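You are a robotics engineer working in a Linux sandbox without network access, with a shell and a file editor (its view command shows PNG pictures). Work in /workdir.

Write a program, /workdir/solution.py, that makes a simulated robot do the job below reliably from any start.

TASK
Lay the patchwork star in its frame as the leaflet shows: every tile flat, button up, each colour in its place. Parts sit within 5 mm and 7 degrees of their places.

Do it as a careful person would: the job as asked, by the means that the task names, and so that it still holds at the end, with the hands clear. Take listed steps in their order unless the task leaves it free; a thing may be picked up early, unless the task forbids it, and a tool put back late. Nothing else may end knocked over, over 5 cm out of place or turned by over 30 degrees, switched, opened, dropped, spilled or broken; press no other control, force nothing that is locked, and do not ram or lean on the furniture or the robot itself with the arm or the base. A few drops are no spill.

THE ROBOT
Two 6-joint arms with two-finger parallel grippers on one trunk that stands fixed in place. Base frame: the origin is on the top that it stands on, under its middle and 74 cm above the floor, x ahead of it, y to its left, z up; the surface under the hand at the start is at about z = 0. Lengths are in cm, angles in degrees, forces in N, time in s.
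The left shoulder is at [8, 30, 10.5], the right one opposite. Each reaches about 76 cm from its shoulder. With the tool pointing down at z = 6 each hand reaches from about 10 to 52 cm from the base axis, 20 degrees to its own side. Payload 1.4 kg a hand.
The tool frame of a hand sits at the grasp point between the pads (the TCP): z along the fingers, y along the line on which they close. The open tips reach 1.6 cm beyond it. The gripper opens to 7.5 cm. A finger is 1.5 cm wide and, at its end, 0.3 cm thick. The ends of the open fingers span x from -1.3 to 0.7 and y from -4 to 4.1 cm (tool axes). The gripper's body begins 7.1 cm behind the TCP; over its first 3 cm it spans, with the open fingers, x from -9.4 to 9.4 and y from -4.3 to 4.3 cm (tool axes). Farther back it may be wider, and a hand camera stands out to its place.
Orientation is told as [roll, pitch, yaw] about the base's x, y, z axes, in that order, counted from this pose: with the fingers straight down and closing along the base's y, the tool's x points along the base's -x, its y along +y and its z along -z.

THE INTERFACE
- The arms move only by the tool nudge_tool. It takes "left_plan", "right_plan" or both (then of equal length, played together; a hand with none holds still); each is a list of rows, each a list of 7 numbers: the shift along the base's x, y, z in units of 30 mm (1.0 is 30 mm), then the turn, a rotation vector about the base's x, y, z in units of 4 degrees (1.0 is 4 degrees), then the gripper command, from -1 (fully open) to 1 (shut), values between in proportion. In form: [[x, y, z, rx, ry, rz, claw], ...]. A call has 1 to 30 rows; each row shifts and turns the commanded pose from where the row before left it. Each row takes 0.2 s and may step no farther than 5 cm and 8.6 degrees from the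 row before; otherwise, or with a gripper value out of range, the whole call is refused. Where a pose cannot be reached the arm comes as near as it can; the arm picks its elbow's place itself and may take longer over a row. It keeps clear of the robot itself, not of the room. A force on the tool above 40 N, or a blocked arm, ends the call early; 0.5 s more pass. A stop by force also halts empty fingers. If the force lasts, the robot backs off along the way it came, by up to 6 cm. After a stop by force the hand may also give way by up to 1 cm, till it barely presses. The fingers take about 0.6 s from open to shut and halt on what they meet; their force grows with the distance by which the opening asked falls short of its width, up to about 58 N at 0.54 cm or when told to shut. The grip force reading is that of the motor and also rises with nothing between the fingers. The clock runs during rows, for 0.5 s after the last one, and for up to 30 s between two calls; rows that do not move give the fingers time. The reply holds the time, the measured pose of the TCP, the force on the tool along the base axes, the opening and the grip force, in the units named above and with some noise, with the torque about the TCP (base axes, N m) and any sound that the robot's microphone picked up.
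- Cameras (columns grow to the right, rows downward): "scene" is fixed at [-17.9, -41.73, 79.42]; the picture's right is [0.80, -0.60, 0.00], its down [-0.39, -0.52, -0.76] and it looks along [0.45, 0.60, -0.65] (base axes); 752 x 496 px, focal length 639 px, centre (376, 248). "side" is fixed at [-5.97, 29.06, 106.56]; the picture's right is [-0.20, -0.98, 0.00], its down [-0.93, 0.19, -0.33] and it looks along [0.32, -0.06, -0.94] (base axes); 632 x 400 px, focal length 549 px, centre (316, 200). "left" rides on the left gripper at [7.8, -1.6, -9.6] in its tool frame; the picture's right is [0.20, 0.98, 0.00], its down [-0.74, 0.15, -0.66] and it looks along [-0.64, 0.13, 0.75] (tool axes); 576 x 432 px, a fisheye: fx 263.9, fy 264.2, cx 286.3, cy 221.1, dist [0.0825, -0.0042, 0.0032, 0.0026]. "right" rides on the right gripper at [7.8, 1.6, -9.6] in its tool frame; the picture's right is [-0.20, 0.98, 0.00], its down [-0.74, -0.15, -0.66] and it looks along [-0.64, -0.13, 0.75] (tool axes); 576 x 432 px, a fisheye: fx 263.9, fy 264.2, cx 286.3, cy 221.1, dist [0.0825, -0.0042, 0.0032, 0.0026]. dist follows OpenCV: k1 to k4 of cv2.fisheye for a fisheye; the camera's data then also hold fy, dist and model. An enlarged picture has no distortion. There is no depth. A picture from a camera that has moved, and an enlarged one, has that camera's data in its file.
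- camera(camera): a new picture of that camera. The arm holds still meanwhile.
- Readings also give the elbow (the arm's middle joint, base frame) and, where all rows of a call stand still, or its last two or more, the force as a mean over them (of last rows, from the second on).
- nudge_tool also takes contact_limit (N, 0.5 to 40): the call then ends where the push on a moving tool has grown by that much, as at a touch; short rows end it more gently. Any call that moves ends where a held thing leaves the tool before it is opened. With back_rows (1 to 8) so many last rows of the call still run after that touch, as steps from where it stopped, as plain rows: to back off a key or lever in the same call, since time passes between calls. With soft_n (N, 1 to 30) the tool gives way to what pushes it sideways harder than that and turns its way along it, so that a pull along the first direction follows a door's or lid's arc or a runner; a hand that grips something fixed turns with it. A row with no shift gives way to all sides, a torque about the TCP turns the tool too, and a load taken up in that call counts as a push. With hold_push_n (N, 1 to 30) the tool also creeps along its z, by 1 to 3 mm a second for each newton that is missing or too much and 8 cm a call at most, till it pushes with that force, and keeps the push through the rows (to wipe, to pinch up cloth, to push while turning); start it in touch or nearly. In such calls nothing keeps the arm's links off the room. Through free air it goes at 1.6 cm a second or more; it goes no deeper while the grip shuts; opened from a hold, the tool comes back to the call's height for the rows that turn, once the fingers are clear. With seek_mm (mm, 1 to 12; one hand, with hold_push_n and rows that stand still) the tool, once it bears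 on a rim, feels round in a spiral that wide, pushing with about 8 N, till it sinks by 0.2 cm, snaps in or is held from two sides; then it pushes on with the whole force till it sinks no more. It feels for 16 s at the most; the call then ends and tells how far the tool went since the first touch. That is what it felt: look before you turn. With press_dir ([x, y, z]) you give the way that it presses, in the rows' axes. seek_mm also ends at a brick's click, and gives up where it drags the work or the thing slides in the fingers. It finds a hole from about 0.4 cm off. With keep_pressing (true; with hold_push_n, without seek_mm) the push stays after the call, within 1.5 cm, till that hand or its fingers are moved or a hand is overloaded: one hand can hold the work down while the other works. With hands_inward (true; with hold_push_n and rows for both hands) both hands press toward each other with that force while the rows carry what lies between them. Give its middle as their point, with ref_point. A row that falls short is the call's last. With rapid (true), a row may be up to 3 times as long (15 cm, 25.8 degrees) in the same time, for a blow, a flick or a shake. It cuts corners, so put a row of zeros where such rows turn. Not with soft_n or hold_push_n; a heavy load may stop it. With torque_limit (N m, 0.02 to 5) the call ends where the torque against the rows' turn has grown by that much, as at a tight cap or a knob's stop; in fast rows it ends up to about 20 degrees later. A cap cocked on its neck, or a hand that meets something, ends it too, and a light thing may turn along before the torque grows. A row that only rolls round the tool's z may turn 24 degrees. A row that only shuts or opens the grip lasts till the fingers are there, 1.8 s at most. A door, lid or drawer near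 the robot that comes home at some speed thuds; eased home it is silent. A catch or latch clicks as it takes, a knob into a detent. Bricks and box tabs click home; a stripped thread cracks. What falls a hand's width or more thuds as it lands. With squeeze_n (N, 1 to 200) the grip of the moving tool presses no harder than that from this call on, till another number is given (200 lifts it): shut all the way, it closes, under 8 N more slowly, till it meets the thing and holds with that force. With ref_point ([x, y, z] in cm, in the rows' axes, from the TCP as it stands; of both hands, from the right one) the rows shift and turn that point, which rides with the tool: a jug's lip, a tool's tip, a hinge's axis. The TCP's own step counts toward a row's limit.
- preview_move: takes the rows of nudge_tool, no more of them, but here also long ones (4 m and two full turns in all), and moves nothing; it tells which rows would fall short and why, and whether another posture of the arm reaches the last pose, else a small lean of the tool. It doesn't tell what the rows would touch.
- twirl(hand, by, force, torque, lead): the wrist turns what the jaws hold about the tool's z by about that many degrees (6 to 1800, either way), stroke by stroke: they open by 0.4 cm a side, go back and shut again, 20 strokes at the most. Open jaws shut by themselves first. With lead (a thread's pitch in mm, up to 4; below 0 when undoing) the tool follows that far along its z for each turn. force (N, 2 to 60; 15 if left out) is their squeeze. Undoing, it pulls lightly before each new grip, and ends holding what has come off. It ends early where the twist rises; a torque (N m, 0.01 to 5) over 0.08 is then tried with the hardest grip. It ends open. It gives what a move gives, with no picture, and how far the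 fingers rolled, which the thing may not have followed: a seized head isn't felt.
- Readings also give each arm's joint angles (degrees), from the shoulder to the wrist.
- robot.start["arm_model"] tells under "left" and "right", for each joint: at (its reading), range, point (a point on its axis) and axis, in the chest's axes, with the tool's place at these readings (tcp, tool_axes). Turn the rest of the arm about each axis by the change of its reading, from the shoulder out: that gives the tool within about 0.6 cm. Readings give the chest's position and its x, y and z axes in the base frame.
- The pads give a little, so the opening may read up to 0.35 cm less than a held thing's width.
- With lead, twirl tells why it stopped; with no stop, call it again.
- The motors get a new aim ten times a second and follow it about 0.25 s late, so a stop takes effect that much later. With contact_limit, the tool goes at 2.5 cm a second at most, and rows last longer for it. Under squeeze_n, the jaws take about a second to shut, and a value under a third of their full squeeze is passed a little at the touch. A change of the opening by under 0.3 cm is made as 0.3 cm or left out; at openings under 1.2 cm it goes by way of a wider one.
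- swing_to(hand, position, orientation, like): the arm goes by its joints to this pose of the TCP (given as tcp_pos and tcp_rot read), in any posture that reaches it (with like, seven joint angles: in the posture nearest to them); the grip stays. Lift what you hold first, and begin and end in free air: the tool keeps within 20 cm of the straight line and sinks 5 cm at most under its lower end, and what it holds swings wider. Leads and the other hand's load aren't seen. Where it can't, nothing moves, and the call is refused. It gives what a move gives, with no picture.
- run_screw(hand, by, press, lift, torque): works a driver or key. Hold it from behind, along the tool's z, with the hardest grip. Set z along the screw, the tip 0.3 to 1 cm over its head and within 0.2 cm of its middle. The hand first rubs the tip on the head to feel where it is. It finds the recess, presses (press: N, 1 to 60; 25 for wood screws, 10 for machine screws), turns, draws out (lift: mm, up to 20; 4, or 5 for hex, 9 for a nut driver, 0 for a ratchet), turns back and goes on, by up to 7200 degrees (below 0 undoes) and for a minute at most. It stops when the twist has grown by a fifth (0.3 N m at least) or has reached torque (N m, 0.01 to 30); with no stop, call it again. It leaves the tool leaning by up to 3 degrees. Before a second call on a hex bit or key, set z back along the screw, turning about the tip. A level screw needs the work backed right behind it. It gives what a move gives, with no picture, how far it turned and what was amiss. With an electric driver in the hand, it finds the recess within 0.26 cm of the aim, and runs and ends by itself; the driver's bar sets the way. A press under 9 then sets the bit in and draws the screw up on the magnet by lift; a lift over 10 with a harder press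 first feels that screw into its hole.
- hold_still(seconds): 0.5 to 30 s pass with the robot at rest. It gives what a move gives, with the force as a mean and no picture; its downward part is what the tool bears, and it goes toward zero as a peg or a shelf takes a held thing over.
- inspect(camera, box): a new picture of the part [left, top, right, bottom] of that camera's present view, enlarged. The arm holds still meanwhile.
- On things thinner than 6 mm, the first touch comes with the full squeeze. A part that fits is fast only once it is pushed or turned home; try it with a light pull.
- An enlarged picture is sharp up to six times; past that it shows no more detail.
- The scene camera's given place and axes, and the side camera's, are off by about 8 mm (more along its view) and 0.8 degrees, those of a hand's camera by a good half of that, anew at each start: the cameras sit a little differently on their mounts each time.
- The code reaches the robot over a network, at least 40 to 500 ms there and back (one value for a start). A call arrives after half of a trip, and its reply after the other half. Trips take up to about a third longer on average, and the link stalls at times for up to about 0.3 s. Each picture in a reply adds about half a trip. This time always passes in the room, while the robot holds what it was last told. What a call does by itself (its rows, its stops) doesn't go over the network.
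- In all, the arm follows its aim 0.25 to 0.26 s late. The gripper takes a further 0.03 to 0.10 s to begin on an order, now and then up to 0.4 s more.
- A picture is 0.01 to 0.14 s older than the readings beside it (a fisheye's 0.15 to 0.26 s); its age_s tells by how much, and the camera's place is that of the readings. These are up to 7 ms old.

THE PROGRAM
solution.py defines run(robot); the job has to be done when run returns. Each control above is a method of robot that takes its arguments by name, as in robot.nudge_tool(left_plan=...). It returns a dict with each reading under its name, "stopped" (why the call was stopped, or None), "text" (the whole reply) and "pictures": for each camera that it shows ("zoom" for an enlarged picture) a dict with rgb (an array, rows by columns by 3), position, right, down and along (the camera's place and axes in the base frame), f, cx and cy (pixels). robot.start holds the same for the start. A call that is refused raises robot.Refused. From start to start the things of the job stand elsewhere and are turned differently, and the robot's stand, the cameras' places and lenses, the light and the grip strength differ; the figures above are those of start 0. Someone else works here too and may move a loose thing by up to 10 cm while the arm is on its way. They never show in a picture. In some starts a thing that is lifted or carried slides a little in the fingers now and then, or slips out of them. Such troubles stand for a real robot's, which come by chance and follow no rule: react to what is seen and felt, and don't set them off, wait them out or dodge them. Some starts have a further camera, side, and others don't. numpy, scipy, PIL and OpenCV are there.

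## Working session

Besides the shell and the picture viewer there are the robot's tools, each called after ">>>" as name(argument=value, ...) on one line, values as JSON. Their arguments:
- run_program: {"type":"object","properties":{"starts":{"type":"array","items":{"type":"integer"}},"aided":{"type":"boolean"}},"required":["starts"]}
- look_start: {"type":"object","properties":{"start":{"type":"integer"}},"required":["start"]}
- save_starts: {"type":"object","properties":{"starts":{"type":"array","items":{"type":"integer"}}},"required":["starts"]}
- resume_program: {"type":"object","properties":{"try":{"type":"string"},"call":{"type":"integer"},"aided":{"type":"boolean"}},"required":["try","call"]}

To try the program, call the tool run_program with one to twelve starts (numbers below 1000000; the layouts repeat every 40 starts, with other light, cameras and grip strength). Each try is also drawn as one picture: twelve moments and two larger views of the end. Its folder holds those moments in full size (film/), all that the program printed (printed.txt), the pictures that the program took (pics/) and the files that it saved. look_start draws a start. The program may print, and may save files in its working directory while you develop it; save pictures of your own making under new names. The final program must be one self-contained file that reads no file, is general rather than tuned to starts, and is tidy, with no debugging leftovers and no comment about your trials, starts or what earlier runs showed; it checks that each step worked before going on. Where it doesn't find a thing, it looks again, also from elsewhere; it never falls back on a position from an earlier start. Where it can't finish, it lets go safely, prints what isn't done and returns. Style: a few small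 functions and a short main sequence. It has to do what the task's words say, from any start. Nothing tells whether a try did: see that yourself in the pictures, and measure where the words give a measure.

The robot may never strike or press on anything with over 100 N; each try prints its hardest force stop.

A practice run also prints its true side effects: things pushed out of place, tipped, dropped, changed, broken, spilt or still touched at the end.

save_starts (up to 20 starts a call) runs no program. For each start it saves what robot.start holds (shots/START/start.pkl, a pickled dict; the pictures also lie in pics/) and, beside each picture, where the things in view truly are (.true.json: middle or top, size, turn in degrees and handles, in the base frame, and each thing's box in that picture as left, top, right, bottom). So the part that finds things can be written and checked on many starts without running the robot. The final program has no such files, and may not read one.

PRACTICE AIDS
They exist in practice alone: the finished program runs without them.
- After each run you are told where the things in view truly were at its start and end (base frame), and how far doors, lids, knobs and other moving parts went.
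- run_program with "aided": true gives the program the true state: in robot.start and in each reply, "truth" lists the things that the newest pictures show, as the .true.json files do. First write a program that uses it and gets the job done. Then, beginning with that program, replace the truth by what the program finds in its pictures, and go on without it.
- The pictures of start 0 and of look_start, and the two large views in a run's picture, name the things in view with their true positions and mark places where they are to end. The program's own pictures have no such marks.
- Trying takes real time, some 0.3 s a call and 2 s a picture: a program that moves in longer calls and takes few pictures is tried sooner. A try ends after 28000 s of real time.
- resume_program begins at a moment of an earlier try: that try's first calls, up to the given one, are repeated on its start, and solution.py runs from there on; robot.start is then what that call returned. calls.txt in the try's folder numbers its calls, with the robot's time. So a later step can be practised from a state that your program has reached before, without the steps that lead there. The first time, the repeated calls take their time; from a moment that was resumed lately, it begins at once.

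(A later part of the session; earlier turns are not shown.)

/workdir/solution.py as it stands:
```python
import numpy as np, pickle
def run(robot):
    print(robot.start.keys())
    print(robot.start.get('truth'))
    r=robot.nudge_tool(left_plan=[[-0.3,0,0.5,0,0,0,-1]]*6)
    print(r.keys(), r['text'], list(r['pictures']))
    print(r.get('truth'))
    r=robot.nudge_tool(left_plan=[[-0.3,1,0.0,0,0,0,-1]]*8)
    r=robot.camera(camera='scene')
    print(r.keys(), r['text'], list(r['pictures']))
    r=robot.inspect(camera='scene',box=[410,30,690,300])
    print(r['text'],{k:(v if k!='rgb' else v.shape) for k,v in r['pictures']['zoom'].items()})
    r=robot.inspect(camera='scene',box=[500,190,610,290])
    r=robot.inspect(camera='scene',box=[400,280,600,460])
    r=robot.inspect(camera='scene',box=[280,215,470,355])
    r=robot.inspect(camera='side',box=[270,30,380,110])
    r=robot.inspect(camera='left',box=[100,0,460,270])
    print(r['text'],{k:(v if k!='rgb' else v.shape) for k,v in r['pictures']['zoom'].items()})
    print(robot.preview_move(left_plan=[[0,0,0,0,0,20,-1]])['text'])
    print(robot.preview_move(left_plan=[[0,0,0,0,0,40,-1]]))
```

View /workdir/runs/004_start0/pics/004_zoom.png

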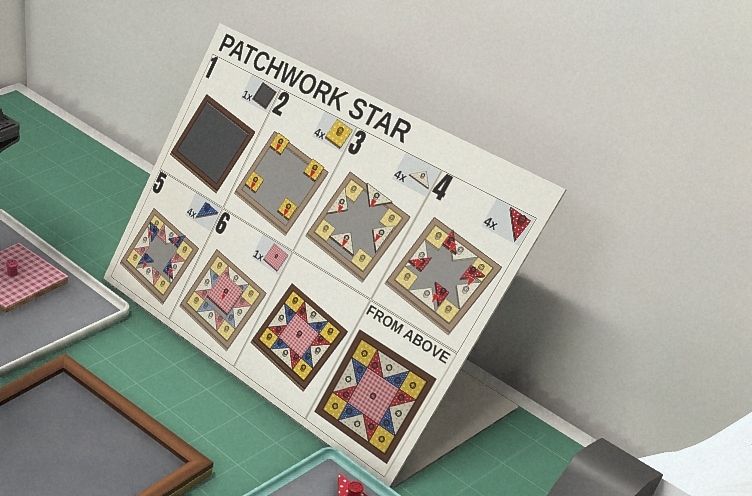

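View /workdir/runs/004_start0/pics/005_zoom.png

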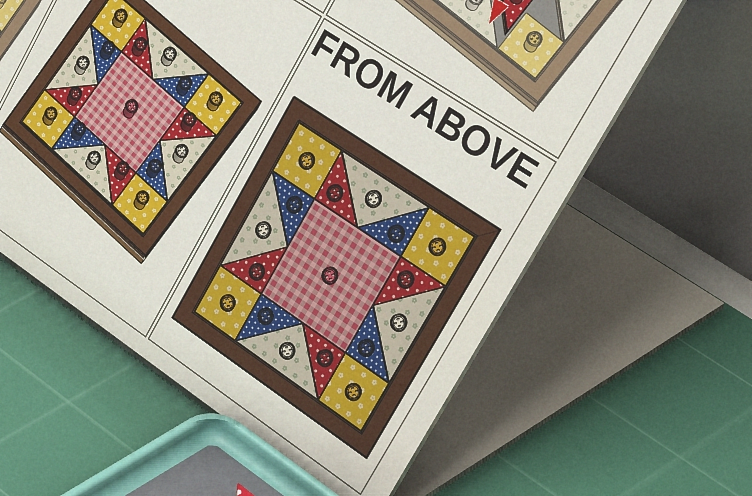

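View /workdir/runs/004_start0/pics/006_zoom.png

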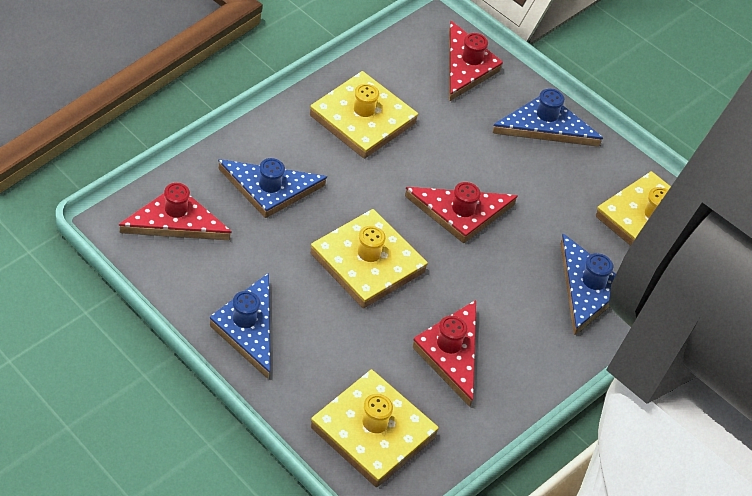

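View /workdir/runs/004_start0/pics/007_zoom.png

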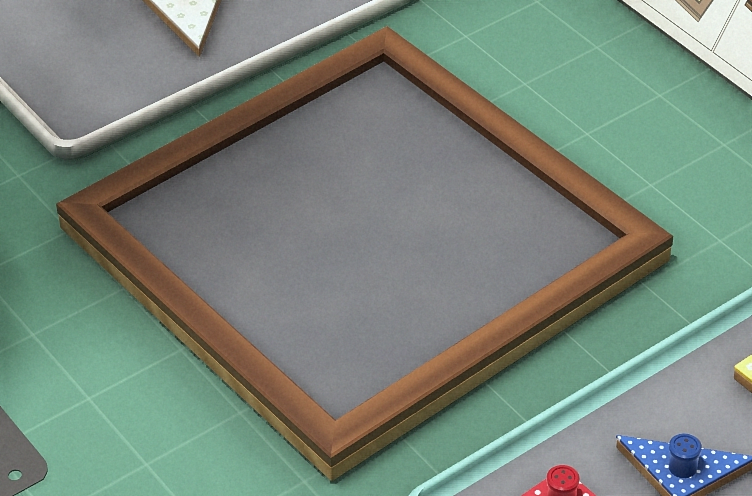

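View /workdir/runs/004_start0/pics/008_zoom.png

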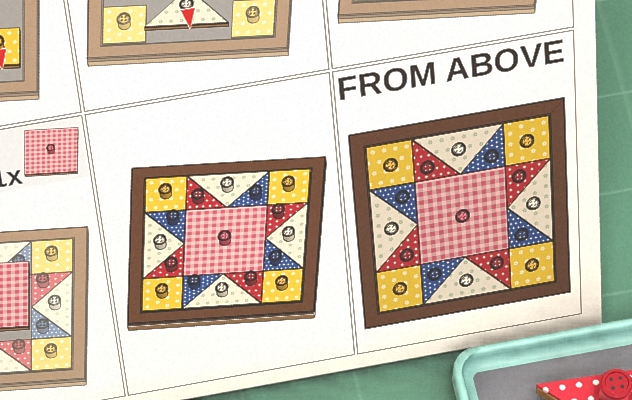

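View /workdir/runs/004_start0/film.png

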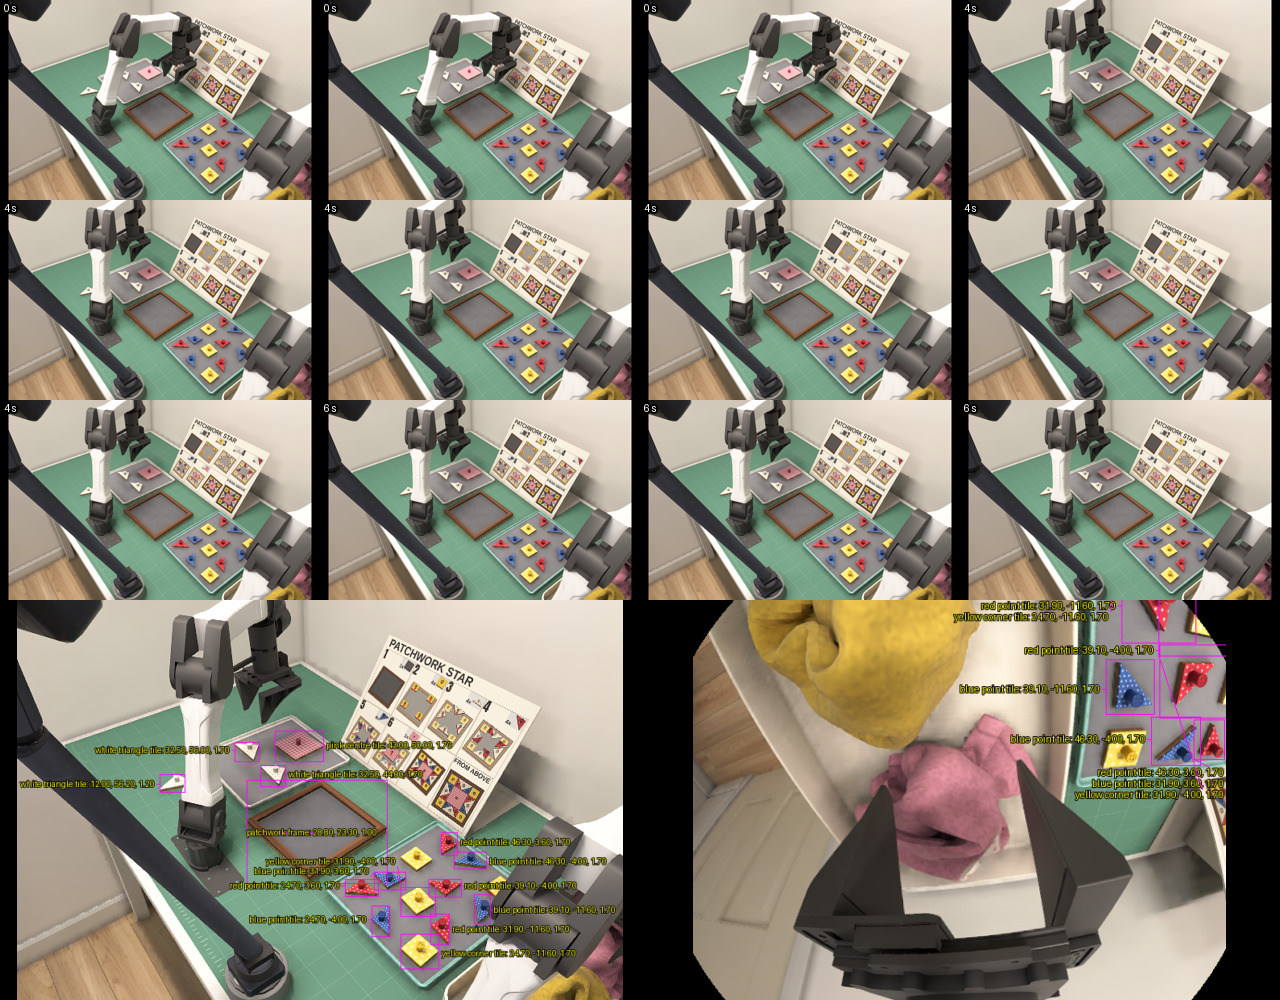

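```bash
cd /workdir; cat > dev/base.py <<'E'
import numpy as np, pickle, cv2
from scipy.spatial.transform import Rotation as Rot
R0=np.diag([-1.,1,-1])
def rpy(a): return Rot.from_euler('xyz',a,degrees=True).as_matrix()@R0
class A:
    def __init__(s,robot,side):
        s.r=robot; s.side=side; s.take(robot.start); s.cp=s.p.copy(); s.cR=s.R.copy(); s.g=-1
    def take(s,rep):
        s.rep=rep; s.p=np.array(rep[s.side+'_tcp_pos']); s.R=rpy(rep[s.side+'_tcp_rot'])
    def go(s,p=None,R=None,g=None,v=2.5,w=7,still=0,tag='',**kw):
        p=s.cp if p is None else np.array(p,float); R=s.cR if R is None else R; g=s.g if g is None else g
        d=p-s.cp; rv=np.degrees(Rot.from_matrix(R@s.cR.T).as_rotvec())
        n=int(max(1,np.ceil(np.linalg.norm(d)/v),np.ceil(np.linalg.norm(rv)/w)))
        rows=[[*(d/n/3),*(rv/n/4),g]]*n+[[0,0,0,0,0,0,g]]*still
        for i in range(0,len(rows),30):
            rep=s.r.nudge_tool(**{s.side+'_plan':[[float(x) for x in r] for r in rows[i:i+30]]},**kw)
        s.take(rep); s.cp=p.copy(); s.cR=R; s.g=g
        e=np.degrees(Rot.from_matrix(s.R@s.cR.T).as_rotvec())
        extra=[k+':'+str(v) for k,v in rep.items() if ' ' in k and 'joint angles' not in k and 'chest' not in k and 'allow' not in k]
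        print(tag,'cmd',p.round(2),'err',(s.p-p).round(2),'rerr',e.round(2),'F',rep[s.side+'_wrist_force'],'w',rep[s.side+'_gripper_width'],rep[s.side+'_grip_force'],'q',rep[s.side+'_joint angles'],rep['stopped'] or '',extra or '')
        LOG.append(('move',s.side,tag,p,R,{k:v for k,v in rep.items() if k not in('pictures',)}))
    def pic(s,tag='',box=None):
        rep=s.r.camera(camera=s.side) if box is None else s.r.inspect(camera=s.side,box=box)
        pic=list(rep['pictures'].values())[0]
        LOG.append(('pic',s.side,tag,pic,{k:v for k,v in s.rep.items() if k!='pictures'},rep.get('truth')))
LOG=[]
def save(): pickle.dump(LOG,open('log.pkl','wb'))
E
cat dev/base.py > solution.py; cat >> solution.py <<'E'
def run(robot):
    np.set_printoptions(suppress=True,linewidth=250)
    a=A(robot,'left')
    fr=[t for t in robot.start['truth'] if 'frame' in t['name']][0]['centre']
    c=np.array([fr[0],fr[1],0])
    for i in range(3): a.go(tag='zero')
    a.go(c+[0,0,9],rpy([0,0,0]),tag='go')
    a.go(tag='zero'); a.go(tag='zero',still=5)
    for ax in range(3):
        for sg in (1,-1):
            for i in range(8):
                d=np.zeros(3); d[ax]=sg*0.1
                a.go(a.cp+d,tag=f'step{ax}{sg}')
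    for sg in (1,-1):
        for i in range(5):
            a.go(R=Rot.from_euler('z',sg*0.5,degrees=True).as_matrix()@a.cR,tag=f'yaw{sg}')
    for z in (12,6):
      for yaw in (0,45,90,45,0,-45,-90,0):
        a.go(c+[0,0,z],rpy([0,0,yaw]),tag='pose',g=-1); a.pic('pose')
    for d in ([6,6],[6,-6],[-6,-6],[-6,6]):
        a.go(c+[*d,6],rpy([0,0,0]),tag='pose',g=-1); a.pic('pose')
    a.go(c+[0,0,7])
    for g in (-0.5,0,0.3,0.6,1):
        a.go(g=g,still=3,tag='grip'); a.pic('grip')
    a.pic('grip',box=[186,120,386,320])
    save()
E
```

```text
(no output)
```

>>> run_program(starts=[0,8], aided=true)

```text
start 0: the program ran to its end; ended at 117 s after 116 calls; force stops 0; side effects: none; picture: runs/005_start0/film.png
truly, at the start (base frame, cm): patchwork frame middle [28.8, 23.3, 1.0], turned -177.0 degrees; pink centre tile middle [43.0, 50.0, 1.7], turned -87.0 degrees; red point tile middle [24.7, 3.6, 1.7], turned -177.0 degrees; red point tile middle [31.9, -11.6, 1.7], turned -94.0 degrees; red point tile middle [39.1, -4.0, 1.7], turned 2.0 degrees; red point tile middle [46.3, 3.6, 1.7], turned 88.0 degrees; blue point tile middle [24.7, -4.0, 1.7], turned -87.0 degrees; blue point tile middle [31.9, 3.6, 1.7], turned -4.0 degrees; blue point tile middle [39.1, -11.6, 1.7], turned 92.0 degrees; blue point tile middle [46.3, -4.0, 1.7], turned 178.0 degrees; white triangle tile middle [12.0, 56.2, 1.2], turned -19.0 degrees; white triangle tile middle [11.9, 41.4, 1.2], turned 179.0 degrees; white triangle tile middle [32.5, 56.0, 1.7], turned -88.0 degrees; white triangle tile middle [32.5, 44.0, 1.7], turned -92.0 degrees; yellow corner tile middle [24.7, -11.6, 1.7], turned -87.0 degrees; yellow corner tile middle [31.9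, -4.0, 1.7], turned -94.0 degrees
truly, at the end (base frame, cm): patchwork frame middle [28.8, 23.3, 1.0], turned -177.0 degrees; pink centre tile middle [43.0, 50.0, 1.7], turned -87.0 degrees; red point tile middle [24.7, 3.6, 1.7], turned -177.0 degrees; red point tile middle [31.9, -11.6, 1.7], turned -94.0 degrees; red point tile middle [39.1, -4.0, 1.7], turned 2.0 degrees; red point tile middle [46.3, 3.6, 1.7], turned 88.0 degrees; blue point tile middle [24.7, -4.0, 1.7], turned -87.0 degrees; blue point tile middle [31.9, 3.6, 1.7], turned -4.0 degrees; blue point tile middle [39.1, -11.6, 1.7], turned 92.0 degrees; blue point tile middle [46.3, -4.0, 1.7], turned 178.0 degrees; white triangle tile middle [12.0, 56.2, 1.2], turned -19.0 degrees; white triangle tile middle [11.9, 41.4, 1.2], turned 179.0 degrees; white triangle tile middle [32.5, 56.0, 1.7], turned -88.0 degrees; white triangle tile middle [32.5, 44.0, 1.7], turned -92.0 degrees; yellow corner tile middle [24.7, -11.6, 1.7], turned -87.0 degrees; yellow corner tile middle [31.9, -4.0, 1.7], turned -94.0 degrees

pose cmd [28.8 23.3  6. ] err [-0.73  0.04  0.04] rerr [-0.52  0.79  2.3 ] F [-6.6, 3.4, -1.6] w 7.5 0.1 q [13.3, 2.7, 0.0, 116.9, 61.1, 89.3, 15.7]  
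pose cmd [28.8 23.3  6. ] err [-0.41  0.03  0.01] rerr [-0.44  0.7   2.5 ] F [-0.2, 0.7, -0.4] w 7.5 0.1 q [20.2, 2.9, 0.0, 116.6, 61.1, 89.3, -22.3]  
pose cmd [28.8 23.3  6. ] err [-0.1  -0.13 -0.24] rerr [-0.12  1.4   1.9 ] F [7.7, -2.5, 1.0] w 7.5 0.0 q [25.7, -0.6, 0.0, 120.7, 61.1, 89.3, -62.4]  
pose cmd [28.8 23.3  6. ] err [-0.7  -0.14  0.01] rerr [-0.49  0.61 -2.5 ] F [-4.7, 0.1, -0.8] w 7.5 0.1 q [14.5, 2.9, 0.0, 116.6, 61.0, 89.4, 12.1]  
pose cmd [34.8 29.3  6. ] err [-0.15 -0.53 -0.08] rerr [-0.49 -1.1   0.9 ] F [-6.3, -0.9, -1.2] w 7.5 0.1 q [1.8, 13.4, 0.0, 104.4, 61.0, 89.5, 2.7]  
pose cmd [34.8 17.3  6. ] err [-0.05  0.02  0.06] rerr [-1.11 -0.89 -1.31] F [-8.1, 3.6, -3.0] w 7.5 0.1 q [20.7, 18.5, 0.0, 97.6, 62.7, 89.3, 19.5]  
pose cmd [22.8 17.3  6. ] err [-0.14  0.07 -0.12] rerr [-0.09  1.5  -0.9 ] F [6.6, -0.8, 0.9] w 7.5 0.0 q [30.5, -2.4, 0.0, 122.4, 61.2, 89.2, 29.6]  
pose cmd [22.8 29.3  6. ] err [ 0.34 -0.47 -0.06] rerr [-0.5   0.09  1.6 ] F [7.1, -1.9, 0.6] w 7.5 0.0 q [2.4, -10.4, 0.0, 129.1, 61.4, 89.5, 4.0]  
 cmd [28.8 23.3  7. ] err [ 0.18  0.13 -0.03] rerr [-0.91 -1.19 -0.91] F [-5.8, 3.2, -2.3] w 7.5 0.2 q [13.2, 2.3, 0.0, 114.7, 61.6, 89.4, 12.3]  
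grip cmd [28.8 23.3  7. ] err [-0.03  0.11 -0.07] rerr [-0.7 -0.3 -0.2] F [-6.2, 3.1, -2.8] w 5.59 0.1 q [13.3, 2.7, 0.0, 114.5, 62.3, 89.4, 13.0]  ['left_mean force:[-6.55, 3.22, -2.48]', 'right_mean force:[-0.13, -0.04, 0.01]']
grip cmd [28.8 23.3  7. ] err [ 0.02  0.04 -0.03] rerr [-0.7 -0.4 -0.4] F [-5.1, 3.8, -2.9] w 3.79 0.1 q [13.4, 2.7, 0.0, 114.5, 62.3, 89.4, 13.0]  ['left_mean force:[-6.04, 3.28, -2.46]', 'right_mean force:[0.09, 0.06, -0.06]']
grip cmd [28.8 23.3  7. ] err [ 0.03  0.04 -0.02] rerr [-0.7 -0.4 -0.4] F [-4.9, 2.4, -2.3] w 2.59 0.0 q [13.4, 2.7, 0.0, 114.4, 62.3, 89.4, 13.1]  ['left_mean force:[-5.08, 2.52, -2.23]', 'right_mean force:[0.13, 0.17, 0.09]']
grip cmd [28.8 23.3  7. ] err [ 0.06  0.02 -0.02] rerr [-0.7 -0.5 -0.3] F [-5.4, 2.0, -0.9] w 1.5 0.0 q [13.5, 2.7, 0.0, 114.4, 62.3, 89.4, 13.1]  ['left_mean force:[-4.53, 2.27, -1.76]', 'right_mean force:[0.01, 0.09, 0.08]']
grip cmd [28.8 23.3  7. ] err [ 0.07  0.01 -0.01] rerr [-0.7 -0.5 -0.4] F [-4.7, 1.7, -1.2] w 0.0 44.6 q [13.5, 2.7, 0.0, 114.4, 62.3, 89.4, 13.1]  ['left_mean force:[-4.47, 2.54, -1.41]', 'right_mean force:[0.09, -0.2, -0.04]']

start 8: the program ran to its end; ended at 119 s after 116 calls; force stops 0; side effects: none; picture: runs/005_start8/film.png
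truly, at the start (base frame, cm): patchwork frame middle [29.9, 12.8, 1.0], turned -83.0 degrees; pink centre tile middle [43.0, 40.0, 1.7], turned -87.0 degrees; red point tile middle [24.7, -6.4, 1.7], turned -177.0 degrees; red point tile middle [31.9, -21.6, 1.7], turned -94.0 degrees; red point tile middle [39.8, -12.7, 1.7], turned -4.0 degrees; red point tile middle [46.3, -6.4, 1.7], turned 88.0 degrees; blue point tile middle [24.7, -14.0, 1.7], turned -87.0 degrees; blue point tile middle [31.9, -6.4, 1.7], turned -4.0 degrees; blue point tile middle [39.1, -21.6, 1.7], turned 92.0 degrees; blue point tile middle [46.3, -14.0, 1.7], turned 178.0 degrees; white triangle tile middle [12.5, 44.5, 1.2], turned 149.0 degrees; white triangle tile middle [25.0, 34.0, 1.7], turned -94.0 degrees; white triangle tile middle [29.7, 47.4, 1.7], turned -6.0 degrees; white triangle tile middle [32.2, 31.7, 1.7], turned 95.0 degrees; yellow corner tile middle [24.7, -21.6, 1.7], turned -87.0 degrees; yellow corner tile middle [31.9, -14.0, 1.7], turned -94.0 degrees
truly, at the end (base frame, cm): patchwork frame middle [29.9, 12.8, 1.0], turned -83.0 degrees; pink centre tile middle [43.0, 40.0, 1.7], turned -87.0 degrees; red point tile middle [24.7, -6.4, 1.7], turned -177.0 degrees; red point tile middle [31.9, -21.6, 1.7], turned -94.0 degrees; red point tile middle [39.8, -12.7, 1.7], turned -4.0 degrees; red point tile middle [46.3, -6.4, 1.7], turned 88.0 degrees; blue point tile middle [24.7, -14.0, 1.7], turned -87.0 degrees; blue point tile middle [31.9, -6.4, 1.7], turned -4.0 degrees; blue point tile middle [39.1, -21.6, 1.7], turned 92.0 degrees; blue point tile middle [46.3, -14.0, 1.7], turned 178.0 degrees; white triangle tile middle [12.5, 44.5, 1.2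], turned 149.0 degrees; white triangle tile middle [25.0, 34.0, 1.7], turned -94.0 degrees; white triangle tile middle [29.7, 47.4, 1.7], turned -6.0 degrees; white triangle tile middle [32.2, 31.7, 1.7], turned 95.0 degrees; yellow corner tile middle [24.7, -21.6, 1.7], turned -87.0 degrees; yellow corner tile middle [31.9, -14.0, 1.7], turned -94.0 degrees
ose cmd [29.9 12.8  6. ] err [-0.07  0.01  0.13] rerr [-0.9  -0.22  2.5 ] F [-7.0, 4.9, -2.2] w 7.5 0.1 q [30.7, 13.5, 0.0, 104.0, 61.8, 89.4, 33.3]  
pose cmd [29.9 12.8  6. ] err [-0.12  0.02  0.08] rerr [-0.92 -0.09  2.6 ] F [-3.4, 4.1, -1.3] w 7.5 0.1 q [36.4, 15.1, 0.0, 102.0, 62.3, 89.3, -6.0]  
pose cmd [29.9 12.8  6. ] err [ 0.2  -0.15 -0.5 ] rerr [0.08 1.1  2.5 ] F [6.4, -4.4, -0.2] w 7.5 0.1 q [41.5, 14.5, 0.0, 104.2, 62.1, 89.3, -46.0]  
pose cmd [29.9 12.8  6. ] err [ 0.18 -0.5   0.09] rerr [-0.81 -0.28 -2.8 ] F [3.0, -3.7, 1.2] w 7.5 0.0 q [31.9, 15.0, 0.0, 102.2, 62.2, 89.4, 29.1]  
pose cmd [35.9 18.8  6. ] err [-0.1  -0.42  0.16] rerr [-0.79 -1.21  0.99] F [-9.1, 1.8, -2.7] w 7.5 0.1 q [18.5, 19.5, 0.0, 95.9, 63.2, 89.6, 19.5]  
pose cmd [35.9  6.8  6. ] err [-0.04 -0.02  0.18] rerr [-1.41 -1.08 -1.51] F [-7.6, 6.1, -2.4] w 7.5 0.1 q [34.0, 31.1, 0.0, 79.0, 68.1, 89.4, 32.5]  
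pose cmd [23.9  6.8  6. ] err [-0.07  0.2  -0.23] rerr [ 0.72  1.69 -1.31] F [5.9, -4.8, 1.8] w 7.5 0.0 q [45.7, 14.0, 0.0, 104.6, 63.1, 89.3, 44.4]  
pose cmd [23.9 18.8  6. ] err [ 0.07 -0.66  0.09] rerr [-0.11  0.8   1.4 ] F [4.7, -4.5, 1.7] w 7.5 0.0 q [27.4, -1.6, 0.0, 121.1, 61.2, 89.5, 28.7]  
 cmd [29.9 12.8  7. ] err [-0.03  0.15  0.05] rerr [-1.   -0.69 -0.61] F [-6.6, 5.4, -2.4] w 7.5 0.1 q [30.9, 12.9, 0.0, 102.6, 63.4, 89.5, 30.3]  
grip cmd [29.9 12.8  7. ] err [-0.09  0.17 -0.01] rerr [-0.8 -0.4 -0.5] F [-3.9, 3.9, -2.3] w 5.61 0.1 q [30.9, 13.1, 0.0, 102.5, 63.7, 89.5, 30.4]  ['left_mean force:[-4.85, 4.8, -2.23]', 'right_mean force:[0.23, 0.16, -0.01]']
grip cmd [29.9 12.8  7. ] err [-0.12  0.16  0.03] rerr [-0.7 -0.3 -0.4] F [-5.7, 6.9, -2.4] w 3.81 0.1 q [31.0, 13.1, 0.0, 102.4, 63.9, 89.5, 30.6]  ['left_mean force:[-6.33, 5.7, -2.7]', 'right_mean force:[0.01, 0.05, -0.04]']
grip cmd [29.9 12.8  7. ] err [-0.09  0.12  0.04] rerr [-0.8 -0.3 -0.4] F [-4.4, 3.9, -2.6] w 2.6 0.1 q [31.0, 13.1, 0.0, 102.4, 63.8, 89.5, 30.6]  ['left_mean force:[-4.57, 4.51, -2.34]', 'right_mean force:[0.01, -0.07, 0.11]']
grip cmd [29.9 12.8  7. ] err [-0.11  0.09  0.04] rerr [-0.8 -0.4 -0.3] F [-2.5, 4.0, -1.3] w 1.5 0.0 q [31.0, 13.1, 0.0, 102.3, 63.8, 89.5, 30.7]  ['left_mean force:[-3.16, 3.73, -1.41]', 'right_mean force:[0.06, 0.1, -0.36]']
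grip cmd [29.9 12.8  7. ] err [-0.14  0.1   0.06] rerr [-0.7 -0.3 -0.3] F [-5.5, 4.7, -2.0] w 0.0 38.6 q [31.0, 13.2, 0.0, 102.3, 64.0, 89.5, 30.7]  ['left_mean force:[-5.16, 4.87, -2.14]', 'right_mean force:[0.04, 0.01, -0.17]']
```

```bash
cd /workdir; ls runs; cat runs/*_start0/printed.txt | grep cmd | cut -c1-220
```

```text
002_start1
004_start0
005_start0
005_start8
zero cmd [39.88 29.19 11.57] err [ 0.01 -0.04 -0.01] rerr [0. 0. 0.] F [0.2, -0.4, 0.2] w 7.5 0.1 q [0.7, 24.8, 0.0, 76.4, 78.8, 88.8, 1.0]  ['left_mean force:[-0.27, -0.14, -0.09]', 'right_mean force:[0.09, 0.04, 0.09]'
zero cmd [39.88 29.19 11.57] err [ 0.01 -0.04 -0.01] rerr [0. 0. 0.] F [0.1, 0.1, 0.5] w 7.5 0.1 q [0.7, 24.8, 0.0, 76.4, 78.8, 88.8, 1.0]  ['left_mean force:[0.14, 0.07, 0.03]', 'right_mean force:[0.1, 0.16, -0.26]']
zero cmd [39.88 29.19 11.57] err [ 0.01 -0.04 -0.01] rerr [0. 0. 0.] F [1.1, 1.1, 0.3] w 7.5 0.0 q [0.7, 24.8, 0.0, 76.4, 78.8, 88.8, 1.0]  ['left_mean force:[0.01, 0.03, 0.02]', 'right_mean force:[-0.02, -0.04, 0.09]']
go cmd [28.8 23.3  9. ] err [-0.24  0.15 -0.21] rerr [-0.68  2.4  -0.79] F [7.2, -0.2, 1.0] w 7.5 0.2 q [13.1, 3.9, 0.0, 109.5, 68.8, 88.8, 12.2]  
zero cmd [28.8 23.3  9. ] err [-0.07  0.07 -0.26] rerr [-0.7   1.9   0.01] F [8.9, 0.3, 2.2] w 7.5 0.0 q [13.1, 3.9, 0.0, 109.5, 68.3, 88.9, 13.1]  ['left_mean force:[7.77, 0.0, 1.68]', 'right_mean force:[0.28, 0.17, 0.0
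zero cmd [28.8 23.3  9. ] err [-0.08  0.07 -0.26] rerr [-0.7   1.9   0.01] F [7.2, -0.2, 1.6] w 7.5 0.1 q [13.1, 3.8, 0.0, 109.6, 68.3, 88.9, 13.1]  ['left_mean force:[7.84, -0.15, 1.86]', 'right_mean force:[0.14, 0.18, 
step01 cmd [28.9 23.3  9. ] err [-0.19  0.07 -0.27] rerr [-0.7   1.9   0.01] F [5.0, 1.2, 0.3] w 7.5 0.0 q [13.1, 3.8, 0.0, 109.6, 68.3, 88.9, 13.1]  
step01 cmd [29.  23.3  9. ] err [-0.29  0.07 -0.27] rerr [-0.7   1.9   0.01] F [3.7, 0.3, 0.2] w 7.5 0.0 q [13.1, 3.8, 0.0, 109.6, 68.3, 88.9, 13.1]  
step01 cmd [29.1 23.3  9. ] err [-0.37  0.05 -0.28] rerr [-0.7   1.9   0.01] F [3.7, 0.9, 0.1] w 7.5 0.1 q [13.1, 3.8, 0.0, 109.6, 68.2, 88.9, 13.1]  
step01 cmd [29.2 23.3  9. ] err [-0.47  0.06 -0.28] rerr [-0.7   1.9   0.01] F [2.7, 0.6, -0.8] w 7.5 0.0 q [13.1, 3.8, 0.0, 109.6, 68.3, 88.9, 13.1]  
step01 cmd [29.3 23.3  9. ] err [-0.57  0.05 -0.28] rerr [-0.7   1.9  -0.09] F [-0.4, 2.4, -0.8] w 7.5 0.1 q [13.2, 3.9, 0.0, 109.6, 68.3, 88.9, 13.1]  
step01 cmd [29.4 23.3  9. ] err [-0.66  0.05 -0.28] rerr [-0.7   1.9  -0.09] F [-2.6, 3.0, -1.9] w 7.5 0.1 q [13.2, 3.9, 0.0, 109.5, 68.2, 88.9, 13.1]  
step01 cmd [29.5 23.3  9. ] err [-0.75  0.05 -0.28] rerr [-0.7   1.9  -0.09] F [-2.8, 2.1, -1.7] w 7.5 0.2 q [13.1, 3.9, 0.0, 109.5, 68.2, 88.9, 13.1]  
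step01 cmd [29.6 23.3  9. ] err [-0.84  0.05 -0.28] rerr [-0.7   1.8  -0.09] F [-4.1, 1.6, -2.3] w 7.5 0.1 q [13.2, 3.9, 0.0, 109.5, 68.2, 88.9, 13.1]  
step0-1 cmd [29.5 23.3  9. ] err [-0.73  0.05 -0.27] rerr [-0.7   1.8  -0.09] F [-2.8, 0.8, -1.9] w 7.5 0.1 q [13.1, 3.9, 0.0, 109.5, 68.2, 88.9, 13.1]  
step0-1 cmd [29.4 23.3  9. ] err [-0.63  0.04 -0.26] rerr [-0.7   1.8  -0.09] F [-1.2, 1.0, -1.8] w 7.5 0.0 q [13.2, 3.9, 0.0, 109.5, 68.2, 88.9, 13.1]  
step0-1 cmd [29.3 23.3  9. ] err [-0.52  0.03 -0.25] rerr [-0.7   1.8  -0.09] F [-0.4, 1.2, -1.0] w 7.5 0.0 q [13.2, 3.9, 0.0, 109.5, 68.2, 88.9, 13.1]  
step0-1 cmd [29.2 23.3  9. ] err [-0.42  0.02 -0.24] rerr [-0.7   1.7  -0.09] F [1.6, 2.1, -0.1] w 7.5 0.1 q [13.2, 3.8, 0.0, 109.5, 68.2, 89.0, 13.1]  
step0-1 cmd [29.1 23.3  9. ] err [-0.33  0.02 -0.24] rerr [-0.7   1.7  -0.09] F [2.8, 0.9, -0.2] w 7.5 0.0 q [13.2, 3.8, 0.0, 109.5, 68.2, 89.0, 13.1]  
step0-1 cmd [29.  23.3  9. ] err [-0.21 -0.01 -0.23] rerr [-0.7   1.7  -0.09] F [3.9, 0.5, 0.6] w 7.5 0.0 q [13.2, 3.8, 0.0, 109.5, 68.2, 89.0, 13.1]  
step0-1 cmd [28.9 23.3  9. ] err [-0.12 -0.02 -0.22] rerr [-0.7   1.7  -0.09] F [6.0, 1.1, 1.8] w 7.5 0.1 q [13.3, 3.8, 0.0, 109.5, 68.2, 89.0, 13.2]  
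step0-1 cmd [28.8 23.3  9. ] err [-0.03 -0.01 -0.22] rerr [-0.7   1.7  -0.09] F [6.2, -0.7, 1.7] w 7.5 0.1 q [13.3, 3.8, 0.0, 109.5, 68.2, 89.0, 13.2]  
step11 cmd [28.8 23.4  9. ] err [-0.04 -0.12 -0.22] rerr [-0.7   1.7  -0.09] F [6.6, -0.1, 0.9] w 7.5 0.0 q [13.3, 3.8, 0.0, 109.5, 68.2, 89.0, 13.2]  
step11 cmd [28.8 23.5  9. ] err [-0.04 -0.2  -0.22] rerr [-0.7   1.7  -0.09] F [7.3, -1.5, 1.3] w 7.5 0.2 q [13.2, 3.7, 0.0, 109.5, 68.2, 89.0, 13.2]  
step11 cmd [28.8 23.6  9. ] err [-0.04 -0.26 -0.22] rerr [-0.7   1.7   0.01] F [7.2, -1.2, 0.4] w 7.5 0.0 q [13.2, 3.7, 0.0, 109.5, 68.2, 89.0, 13.1]  
step11 cmd [28.8 23.7  9. ] err [-0.09 -0.3  -0.18] rerr [-0.7   1.6   0.01] F [7.0, -2.1, 2.3] w 7.5 0.0 q [13.1, 3.5, 0.0, 109.7, 68.2, 89.0, 13.1]  
step11 cmd [28.8 23.8  9. ] err [-0.08 -0.35 -0.19] rerr [-0.7   1.6   0.11] F [6.2, -0.8, 1.4] w 7.5 0.0 q [13.0, 3.5, 0.0, 109.7, 68.2, 89.0, 13.1]  
step11 cmd [28.8 23.9  9. ] err [-0.11 -0.43 -0.18] rerr [-0.7   1.6   0.11] F [6.2, -2.2, 1.2] w 7.5 0.1 q [12.9, 3.5, 0.0, 109.8, 68.2, 89.0, 13.1]  
step11 cmd [28.8 24.   9. ] err [-0.11 -0.5  -0.18] rerr [-0.7   1.6   0.21] F [7.2, -2.6, 1.6] w 7.5 0.1 q [12.9, 3.4, 0.0, 109.8, 68.2, 89.0, 13.1]  
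step11 cmd [28.8 24.1  9. ] err [-0.09 -0.51 -0.18] rerr [-0.6   1.6   0.31] F [5.9, -2.3, 2.1] w 7.5 0.0 q [12.7, 3.4, 0.0, 109.8, 68.2, 89.0, 13.0]  
step1-1 cmd [28.8 24.   9. ] err [-0.09 -0.42 -0.15] rerr [-0.7   1.5   0.31] F [7.2, -2.2, 2.1] w 7.5 0.0 q [12.7, 3.3, 0.0, 109.8, 68.2, 89.0, 13.0]  
step1-1 cmd [28.8 23.9  9. ] err [-0.12 -0.31 -0.17] rerr [-0.7   1.6   0.31] F [7.2, -2.2, 2.0] w 7.5 0.1 q [12.7, 3.3, 0.0, 109.9, 68.2, 89.0, 13.0]  
step1-1 cmd [28.8 23.8  9. ] err [-0.13 -0.24 -0.17] rerr [-0.7   1.6   0.31] F [7.3, -2.0, 2.1] w 7.5 0.0 q [12.8, 3.3, 0.0, 109.9, 68.2, 89.0, 13.0]  
step1-1 cmd [28.8 23.7  9. ] err [-0.16 -0.21 -0.19] rerr [-0.7   1.6   0.21] F [6.0, -1.4, 2.0] w 7.5 0.1 q [12.9, 3.3, 0.0, 109.9, 68.2, 89.0, 13.1]  
step1-1 cmd [28.8 23.6  9. ] err [-0.19 -0.16 -0.19] rerr [-0.6   1.6   0.11] F [4.2, -0.2, 0.0] w 7.5 0.0 q [13.0, 3.3, 0.0, 109.9, 68.2, 89.0, 13.1]  
step1-1 cmd [28.8 23.5  9. ] err [-0.19 -0.07 -0.19] rerr [-0.6   1.6   0.11] F [5.2, -0.1, 1.2] w 7.5 0.0 q [13.1, 3.3, 0.0, 109.9, 68.2, 89.0, 13.1]  
step1-1 cmd [28.8 23.4  9. ] err [-0.19  0.01 -0.19] rerr [-0.6   1.6   0.01] F [5.5, -0.2, 1.6] w 7.5 0.1 q [13.1, 3.3, 0.0, 109.9, 68.2, 89.0, 13.1]  
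step1-1 cmd [28.8 23.3  9. ] err [-0.23  0.   -0.16] rerr [-0.6   1.6  -0.19] F [5.8, 0.4, 1.4] w 7.5 0.1 q [13.4, 3.3, 0.0, 109.9, 68.2, 89.0, 13.2]  
step21 cmd [28.8 23.3  9.1] err [-0.24  0.   -0.26] rerr [-0.6   1.6  -0.19] F [3.7, 1.3, 0.1] w 7.5 0.0 q [13.4, 3.3, 0.0, 109.9, 68.2, 89.0, 13.2]  
step21 cmd [28.8 23.3  9.2] err [-0.25  0.   -0.35] rerr [-0.6   1.6  -0.29] F [4.0, 0.3, -0.3] w 7.5 0.1 q [13.4, 3.3, 0.0, 109.9, 68.2, 89.0, 13.2]  
step21 cmd [28.8 23.3  9.3] err [-0.26  0.   -0.44] rerr [-0.6   1.6  -0.29] F [3.6, 0.4, -0.9] w 7.5 0.0 q [13.4, 3.3, 0.0, 109.9, 68.3, 89.0, 13.2]  
step21 cmd [28.8 23.3  9.4] err [-0.27  0.   -0.53] rerr [-0.6   1.7  -0.29] F [2.4, 0.9, -2.0] w 7.5 0.1 q [13.4, 3.2, 0.0, 109.9, 68.3, 89.0, 13.2]  
step21 cmd [28.8 23.3  9.5] err [-0.28 -0.01 -0.65] rerr [-0.6   1.7  -0.29] F [1.6, 1.6, -2.3] w 7.5 0.1 q [13.4, 3.2, 0.0, 109.9, 68.4, 89.0, 13.2]  
step21 cmd [28.8 23.3  9.6] err [-0.29 -0.01 -0.74] rerr [-0.6   1.7  -0.29] F [1.6, 0.6, -2.7] w 7.5 0.1 q [13.4, 3.2, 0.0, 109.9, 68.4, 89.0, 13.2]  
step21 cmd [28.8 23.3  9.7] err [-0.28 -0.02 -0.83] rerr [-0.6   1.7  -0.29] F [1.6, 2.1, -3.3] w 7.5 0.1 q [13.5, 3.2, 0.0, 109.9, 68.4, 89.0, 13.2]  
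step21 cmd [28.8 23.3  9.8] err [-0.3  -0.02 -0.91] rerr [-0.6   1.7  -0.29] F [0.4, 1.5, -3.8] w 7.5 0.0 q [13.5, 3.2, 0.0, 109.8, 68.5, 89.0, 13.2]  
step2-1 cmd [28.8 23.3  9.7] err [-0.28 -0.03 -0.8 ] rerr [-0.6   1.7  -0.29] F [0.6, 1.6, -4.1] w 7.5 0.0 q [13.5, 3.2, 0.0, 109.8, 68.5, 89.0, 13.2]  
step2-1 cmd [28.8 23.3  9.6] err [-0.26 -0.03 -0.7 ] rerr [-0.6   1.6  -0.29] F [0.7, 1.6, -3.0] w 7.5 0.1 q [13.5, 3.2, 0.0, 109.8, 68.4, 89.0, 13.2]  
step2-1 cmd [28.8 23.3  9.5] err [-0.27 -0.03 -0.58] rerr [-0.6   1.6  -0.29] F [3.1, 1.4, -1.6] w 7.5 0.0 q [13.5, 3.2, 0.0, 109.8, 68.4, 89.0, 13.2]  
step2-1 cmd [28.8 23.3  9.4] err [-0.25 -0.04 -0.49] rerr [-0.6   1.5  -0.29] F [2.4, 0.4, -2.1] w 7.5 0.0 q [13.5, 3.2, 0.0, 109.8, 68.3, 89.0, 13.2]  
step2-1 cmd [28.8 23.3  9.3] err [-0.23 -0.04 -0.39] rerr [-0.6   1.5  -0.29] F [4.0, -0.3, -0.5] w 7.5 0.1 q [13.5, 3.2, 0.0, 109.8, 68.3, 89.0, 13.2]  
step2-1 cmd [28.8 23.3  9.2] err [-0.22 -0.05 -0.29] rerr [-0.6   1.4  -0.29] F [3.7, -0.2, -0.4] w 7.5 0.0 q [13.5, 3.2, 0.0, 109.8, 68.3, 89.1, 13.2]  
step2-1 cmd [28.8 23.3  9.1] err [-0.22 -0.05 -0.19] rerr [-0.6   1.4  -0.29] F [4.0, -0.4, -0.3] w 7.5 0.0 q [13.5, 3.2, 0.0, 109.8, 68.2, 89.1, 13.2]  
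step2-1 cmd [28.8 23.3  9. ] err [-0.2  -0.06 -0.1 ] rerr [-0.7   1.3  -0.29] F [4.5, -0.7, 1.5] w 7.5 0.0 q [13.5, 3.2, 0.0, 109.8, 68.2, 89.1, 13.2]  
yaw1 cmd [28.8 23.3  9. ] err [-0.2  -0.07 -0.11] rerr [-0.61  1.3  -0.39] F [3.1, 0.5, 1.8] w 7.5 0.0 q [13.5, 3.2, 0.0, 109.9, 68.2, 89.1, 13.6]  
yaw1 cmd [28.8 23.3  9. ] err [-0.21 -0.08 -0.11] rerr [-0.51  1.39 -0.79] F [4.0, 0.1, 0.5] w 7.5 0.0 q [13.6, 3.2, 0.0, 109.9, 68.2, 89.2, 13.8]  
yaw1 cmd [28.8 23.3  9. ] err [-0.22 -0.09 -0.11] rerr [-0.53  1.39 -0.69] F [2.8, 0.4, 0.2] w 7.5 0.1 q [13.5, 3.2, 0.0, 109.9, 68.2, 89.2, 14.3]  
yaw1 cmd [28.8 23.3  9. ] err [-0.21 -0.09 -0.11] rerr [-0.54  1.39 -0.89] F [2.6, 0.0, 0.6] w 7.5 0.0 q [13.5, 3.2, 0.0, 109.9, 68.2, 89.2, 14.5]  
yaw1 cmd [28.8 23.3  9. ] err [-0.18 -0.12 -0.11] rerr [-0.55  1.38 -0.79] F [3.2, -0.2, 0.5] w 7.5 0.1 q [13.4, 3.1, 0.0, 109.9, 68.2, 89.2, 15.1]  
yaw-1 cmd [28.8 23.3  9. ] err [-0.18 -0.13 -0.11] rerr [-0.45  1.39 -0.2 ] F [3.4, 0.2, 0.2] w 7.5 0.2 q [13.4, 3.1, 0.0, 109.9, 68.2, 89.2, 15.2]  
yaw-1 cmd [28.8 23.3  9. ] err [-0.18 -0.15 -0.11] rerr [-0.44  1.39  0.3 ] F [3.4, -1.2, 1.7] w 7.5 0.1 q [13.5, 3.1, 0.0, 109.9, 68.2, 89.2, 15.2]  
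yaw-1 cmd [28.8 23.3  9. ] err [-0.18 -0.13 -0.12] rerr [-0.43  1.39  0.7 ] F [2.2, -1.2, 0.9] w 7.5 0.0 q [13.4, 3.1, 0.0, 109.9, 68.2, 89.2, 15.2]  
yaw-1 cmd [28.8 23.3  9. ] err [-0.19 -0.15 -0.12] rerr [-0.43  1.39  1.1 ] F [3.3, -0.4, 0.7] w 7.5 0.1 q [13.5, 3.1, 0.0, 109.9, 68.2, 89.2, 15.1]  
yaw-1 cmd [28.8 23.3  9. ] err [-0.18 -0.1  -0.11] rerr [-0.51  1.3   1.01] F [5.1, -1.3, 0.5] w 7.5 0.1 q [13.5, 3.1, 0.0, 109.9, 68.2, 89.2, 14.4]  
pose cmd [28.8 23.3 12. ] err [ 0.26 -0.2  -0.98] rerr [-0.7  0.7  0.8] F [0.8, 0.5, -2.7] w 7.5 0.0 q [13.5, 3.0, 0.0, 105.1, 72.5, 89.2, 14.3]  
pose cmd [28.8 23.3 12. ] err [ 0.47 -0.32 -0.22] rerr [-0.78 -0.2  -2.4 ] F [6.5, -2.6, 2.3] w 7.5 0.0 q [8.2, -1.1, 0.0, 107.4, 73.4, 89.3, 50.7]  
pose cmd [28.8 23.3 12. ] err [ 0.49 -0.39 -0.01] rerr [-0.81 -0.38 -2.5 ] F [6.5, -2.5, 2.5] w 7.5 0.3 q [6.0, -8.2, 0.0, 113.5, 74.3, 89.3, 93.6]  
pose cmd [28.8 23.3 12. ] err [-0.29  0.01 -0.09] rerr [-0.78  0.19  2.6 ] F [-4.3, 1.3, -3.0] w 7.5 0.0 q [7.2, -3.1, 0.0, 109.1, 74.1, 89.2, 54.8]  
pose cmd [28.8 23.3 12. ] err [-0.49 -0.02 -0.15] rerr [-0.71  0.39  2.4 ] F [-5.9, 3.3, -2.3] w 7.5 0.0 q [13.3, 0.8, 0.0, 105.3, 74.1, 89.2, 15.7]  
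pose cmd [28.8 23.3 12. ] err [-0.06 -0.2  -0.09] rerr [-0.71  0.27  2.5 ] F [0.9, 1.3, 0.0] w 7.5 0.0 q [20.4, 1.2, 0.0, 104.6, 74.1, 89.3, -22.2]  
pose cmd [28.8 23.3 12. ] err [ 0.19 -0.3  -0.27] rerr [-0.51  0.69  2.3 ] F [6.9, -1.7, 2.5] w 7.5 0.1 q [25.7, -2.7, 0.0, 108.9, 74.2, 89.2, -62.0]  
pose cmd [28.8 23.3 12. ] err [-0.41 -0.16 -0.11] rerr [-0.69  0.31 -2.1 ] F [-5.6, 0.8, -3.2] w 7.5 0.1 q [14.3, 1.2, 0.0, 104.8, 74.1, 89.3, 12.2]  
pose cmd [28.8 23.3  6. ] err [-0.31 -0.25  0.59] rerr [-0.7   0.01 -1.2 ] F [-1.5, -0.7, 2.0] w 7.5 0.0 q [14.2, 2.8, 0.0, 115.3, 61.7, 89.3, 13.0]  
pose cmd [28.8 23.3  6. ] err [-0.27 -0.23 -0.09] rerr [-0.54  1.28 -2.51] F [7.0, -2.5, 0.5] w 7.5 0.1 q [8.3, 0.8, 0.0, 119.2, 61.2, 89.3, 50.8]  
pose cmd [28.8 23.3  6. ] err [-0.12 -0.3  -0.14] rerr [-0.59  1.01 -1.71] F [5.7, -3.1, 1.6] w 7.5 0.0 q [6.0, -6.3, 0.0, 125.9, 61.3, 89.3, 94.3]  
pose cmd [28.8 23.3  6. ] err [-0.67  0.05 -0.02] rerr [-0.52  1.05  2.5 ] F [-5.5, 2.1, -2.4] w 7.5 0.1 q [7.3, -1.2, 0.0, 121.0, 61.1, 89.4, 54.8]  
pose cmd [28.8 23.3  6. ] err [-0.73  0.04  0.04] rerr [-0.52  0.79  2.3 ] F [-6.6, 3.4, -1.6] w 7.5 0.1 q [13.3, 2.7, 0.0, 116.9, 61.1, 89.3, 15.7]  
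pose cmd [28.8 23.3  6. ] err [-0.41  0.03  0.01] rerr [-0.44  0.7   2.5 ] F [-0.2, 0.7, -0.4] w 7.5 0.1 q [20.2, 2.9, 0.0, 116.6, 61.1, 89.3, -22.3]  
pose cmd [28.8 23.3  6. ] err [-0.1  -0.13 -0.24] rerr [-0.12  1.4   1.9 ] F [7.7, -2.5, 1.0] w 7.5 0.0 q [25.7, -0.6, 0.0, 120.7, 61.1, 89.3, -62.4]  
pose cmd [28.8 23.3  6. ] err [-0.7  -0.14  0.01] rerr [-0.49  0.61 -2.5 ] F [-4.7, 0.1, -0.8] w 7.5 0.1 q [14.5, 2.9, 0.0, 116.6, 61.0, 89.4, 12.1]  
pose cmd [34.8 29.3  6. ] err [-0.15 -0.53 -0.08] rerr [-0.49 -1.1   0.9 ] F [-6.3, -0.9, -1.2] w 7.5 0.1 q [1.8, 13.4, 0.0, 104.4, 61.0, 89.5, 2.7]  
pose cmd [34.8 17.3  6. ] err [-0.05  0.02  0.06] rerr [-1.11 -0.89 -1.31] F [-8.1, 3.6, -3.0] w 7.5 0.1 q [20.7, 18.5, 0.0, 97.6, 62.7, 89.3, 19.5]  
pose cmd [22.8 17.3  6. ] err [-0.14  0.07 -0.12] rerr [-0.09  1.5  -0.9 ] F [6.6, -0.8, 0.9] w 7.5 0.0 q [30.5, -2.4, 0.0, 122.4, 61.2, 89.2, 29.6]  
pose cmd [22.8 29.3  6. ] err [ 0.34 -0.47 -0.06] rerr [-0.5   0.09  1.6 ] F [7.1, -1.9, 0.6] w 7.5 0.0 q [2.4, -10.4, 0.0, 129.1, 61.4, 89.5, 4.0]  
 cmd [28.8 23.3  7. ] err [ 0.18  0.13 -0.03] rerr [-0.91 -1.19 -0.91] F [-5.8, 3.2, -2.3] w 7.5 0.2 q [13.2, 2.3, 0.0, 114.7, 61.6, 89.4, 12.3]  
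grip cmd [28.8 23.3  7. ] err [-0.03  0.11 -0.07] rerr [-0.7 -0.3 -0.2] F [-6.2, 3.1, -2.8] w 5.59 0.1 q [13.3, 2.7, 0.0, 114.5, 62.3, 89.4, 13.0]  ['left_mean force:[-6.55, 3.22, -2.48]', 'right_mean force:[-0.13, -0.04
grip cmd [28.8 23.3  7. ] err [ 0.02  0.04 -0.03] rerr [-0.7 -0.4 -0.4] F [-5.1, 3.8, -2.9] w 3.79 0.1 q [13.4, 2.7, 0.0, 114.5, 62.3, 89.4, 13.0]  ['left_mean force:[-6.04, 3.28, -2.46]', 'right_mean force:[0.09, 0.06, 
grip cmd [28.8 23.3  7. ] err [ 0.03  0.04 -0.02] rerr [-0.7 -0.4 -0.4] F [-4.9, 2.4, -2.3] w 2.59 0.0 q [13.4, 2.7, 0.0, 114.4, 62.3, 89.4, 13.1]  ['left_mean force:[-5.08, 2.52, -2.23]', 'right_mean force:[0.13, 0.17, 
grip cmd [28.8 23.3  7. ] err [ 0.06  0.02 -0.02] rerr [-0.7 -0.5 -0.3] F [-5.4, 2.0, -0.9] w 1.5 0.0 q [13.5, 2.7, 0.0, 114.4, 62.3, 89.4, 13.1]  ['left_mean force:[-4.53, 2.27, -1.76]', 'right_mean force:[0.01, 0.09, 0
grip cmd [28.8 23.3  7. ] err [ 0.07  0.01 -0.01] rerr [-0.7 -0.5 -0.4] F [-4.7, 1.7, -1.2] w 0.0 44.6 q [13.5, 2.7, 0.0, 114.4, 62.3, 89.4, 13.1]  ['left_mean force:[-4.47, 2.54, -1.41]', 'right_mean force:[0.09, -0.2, 
```

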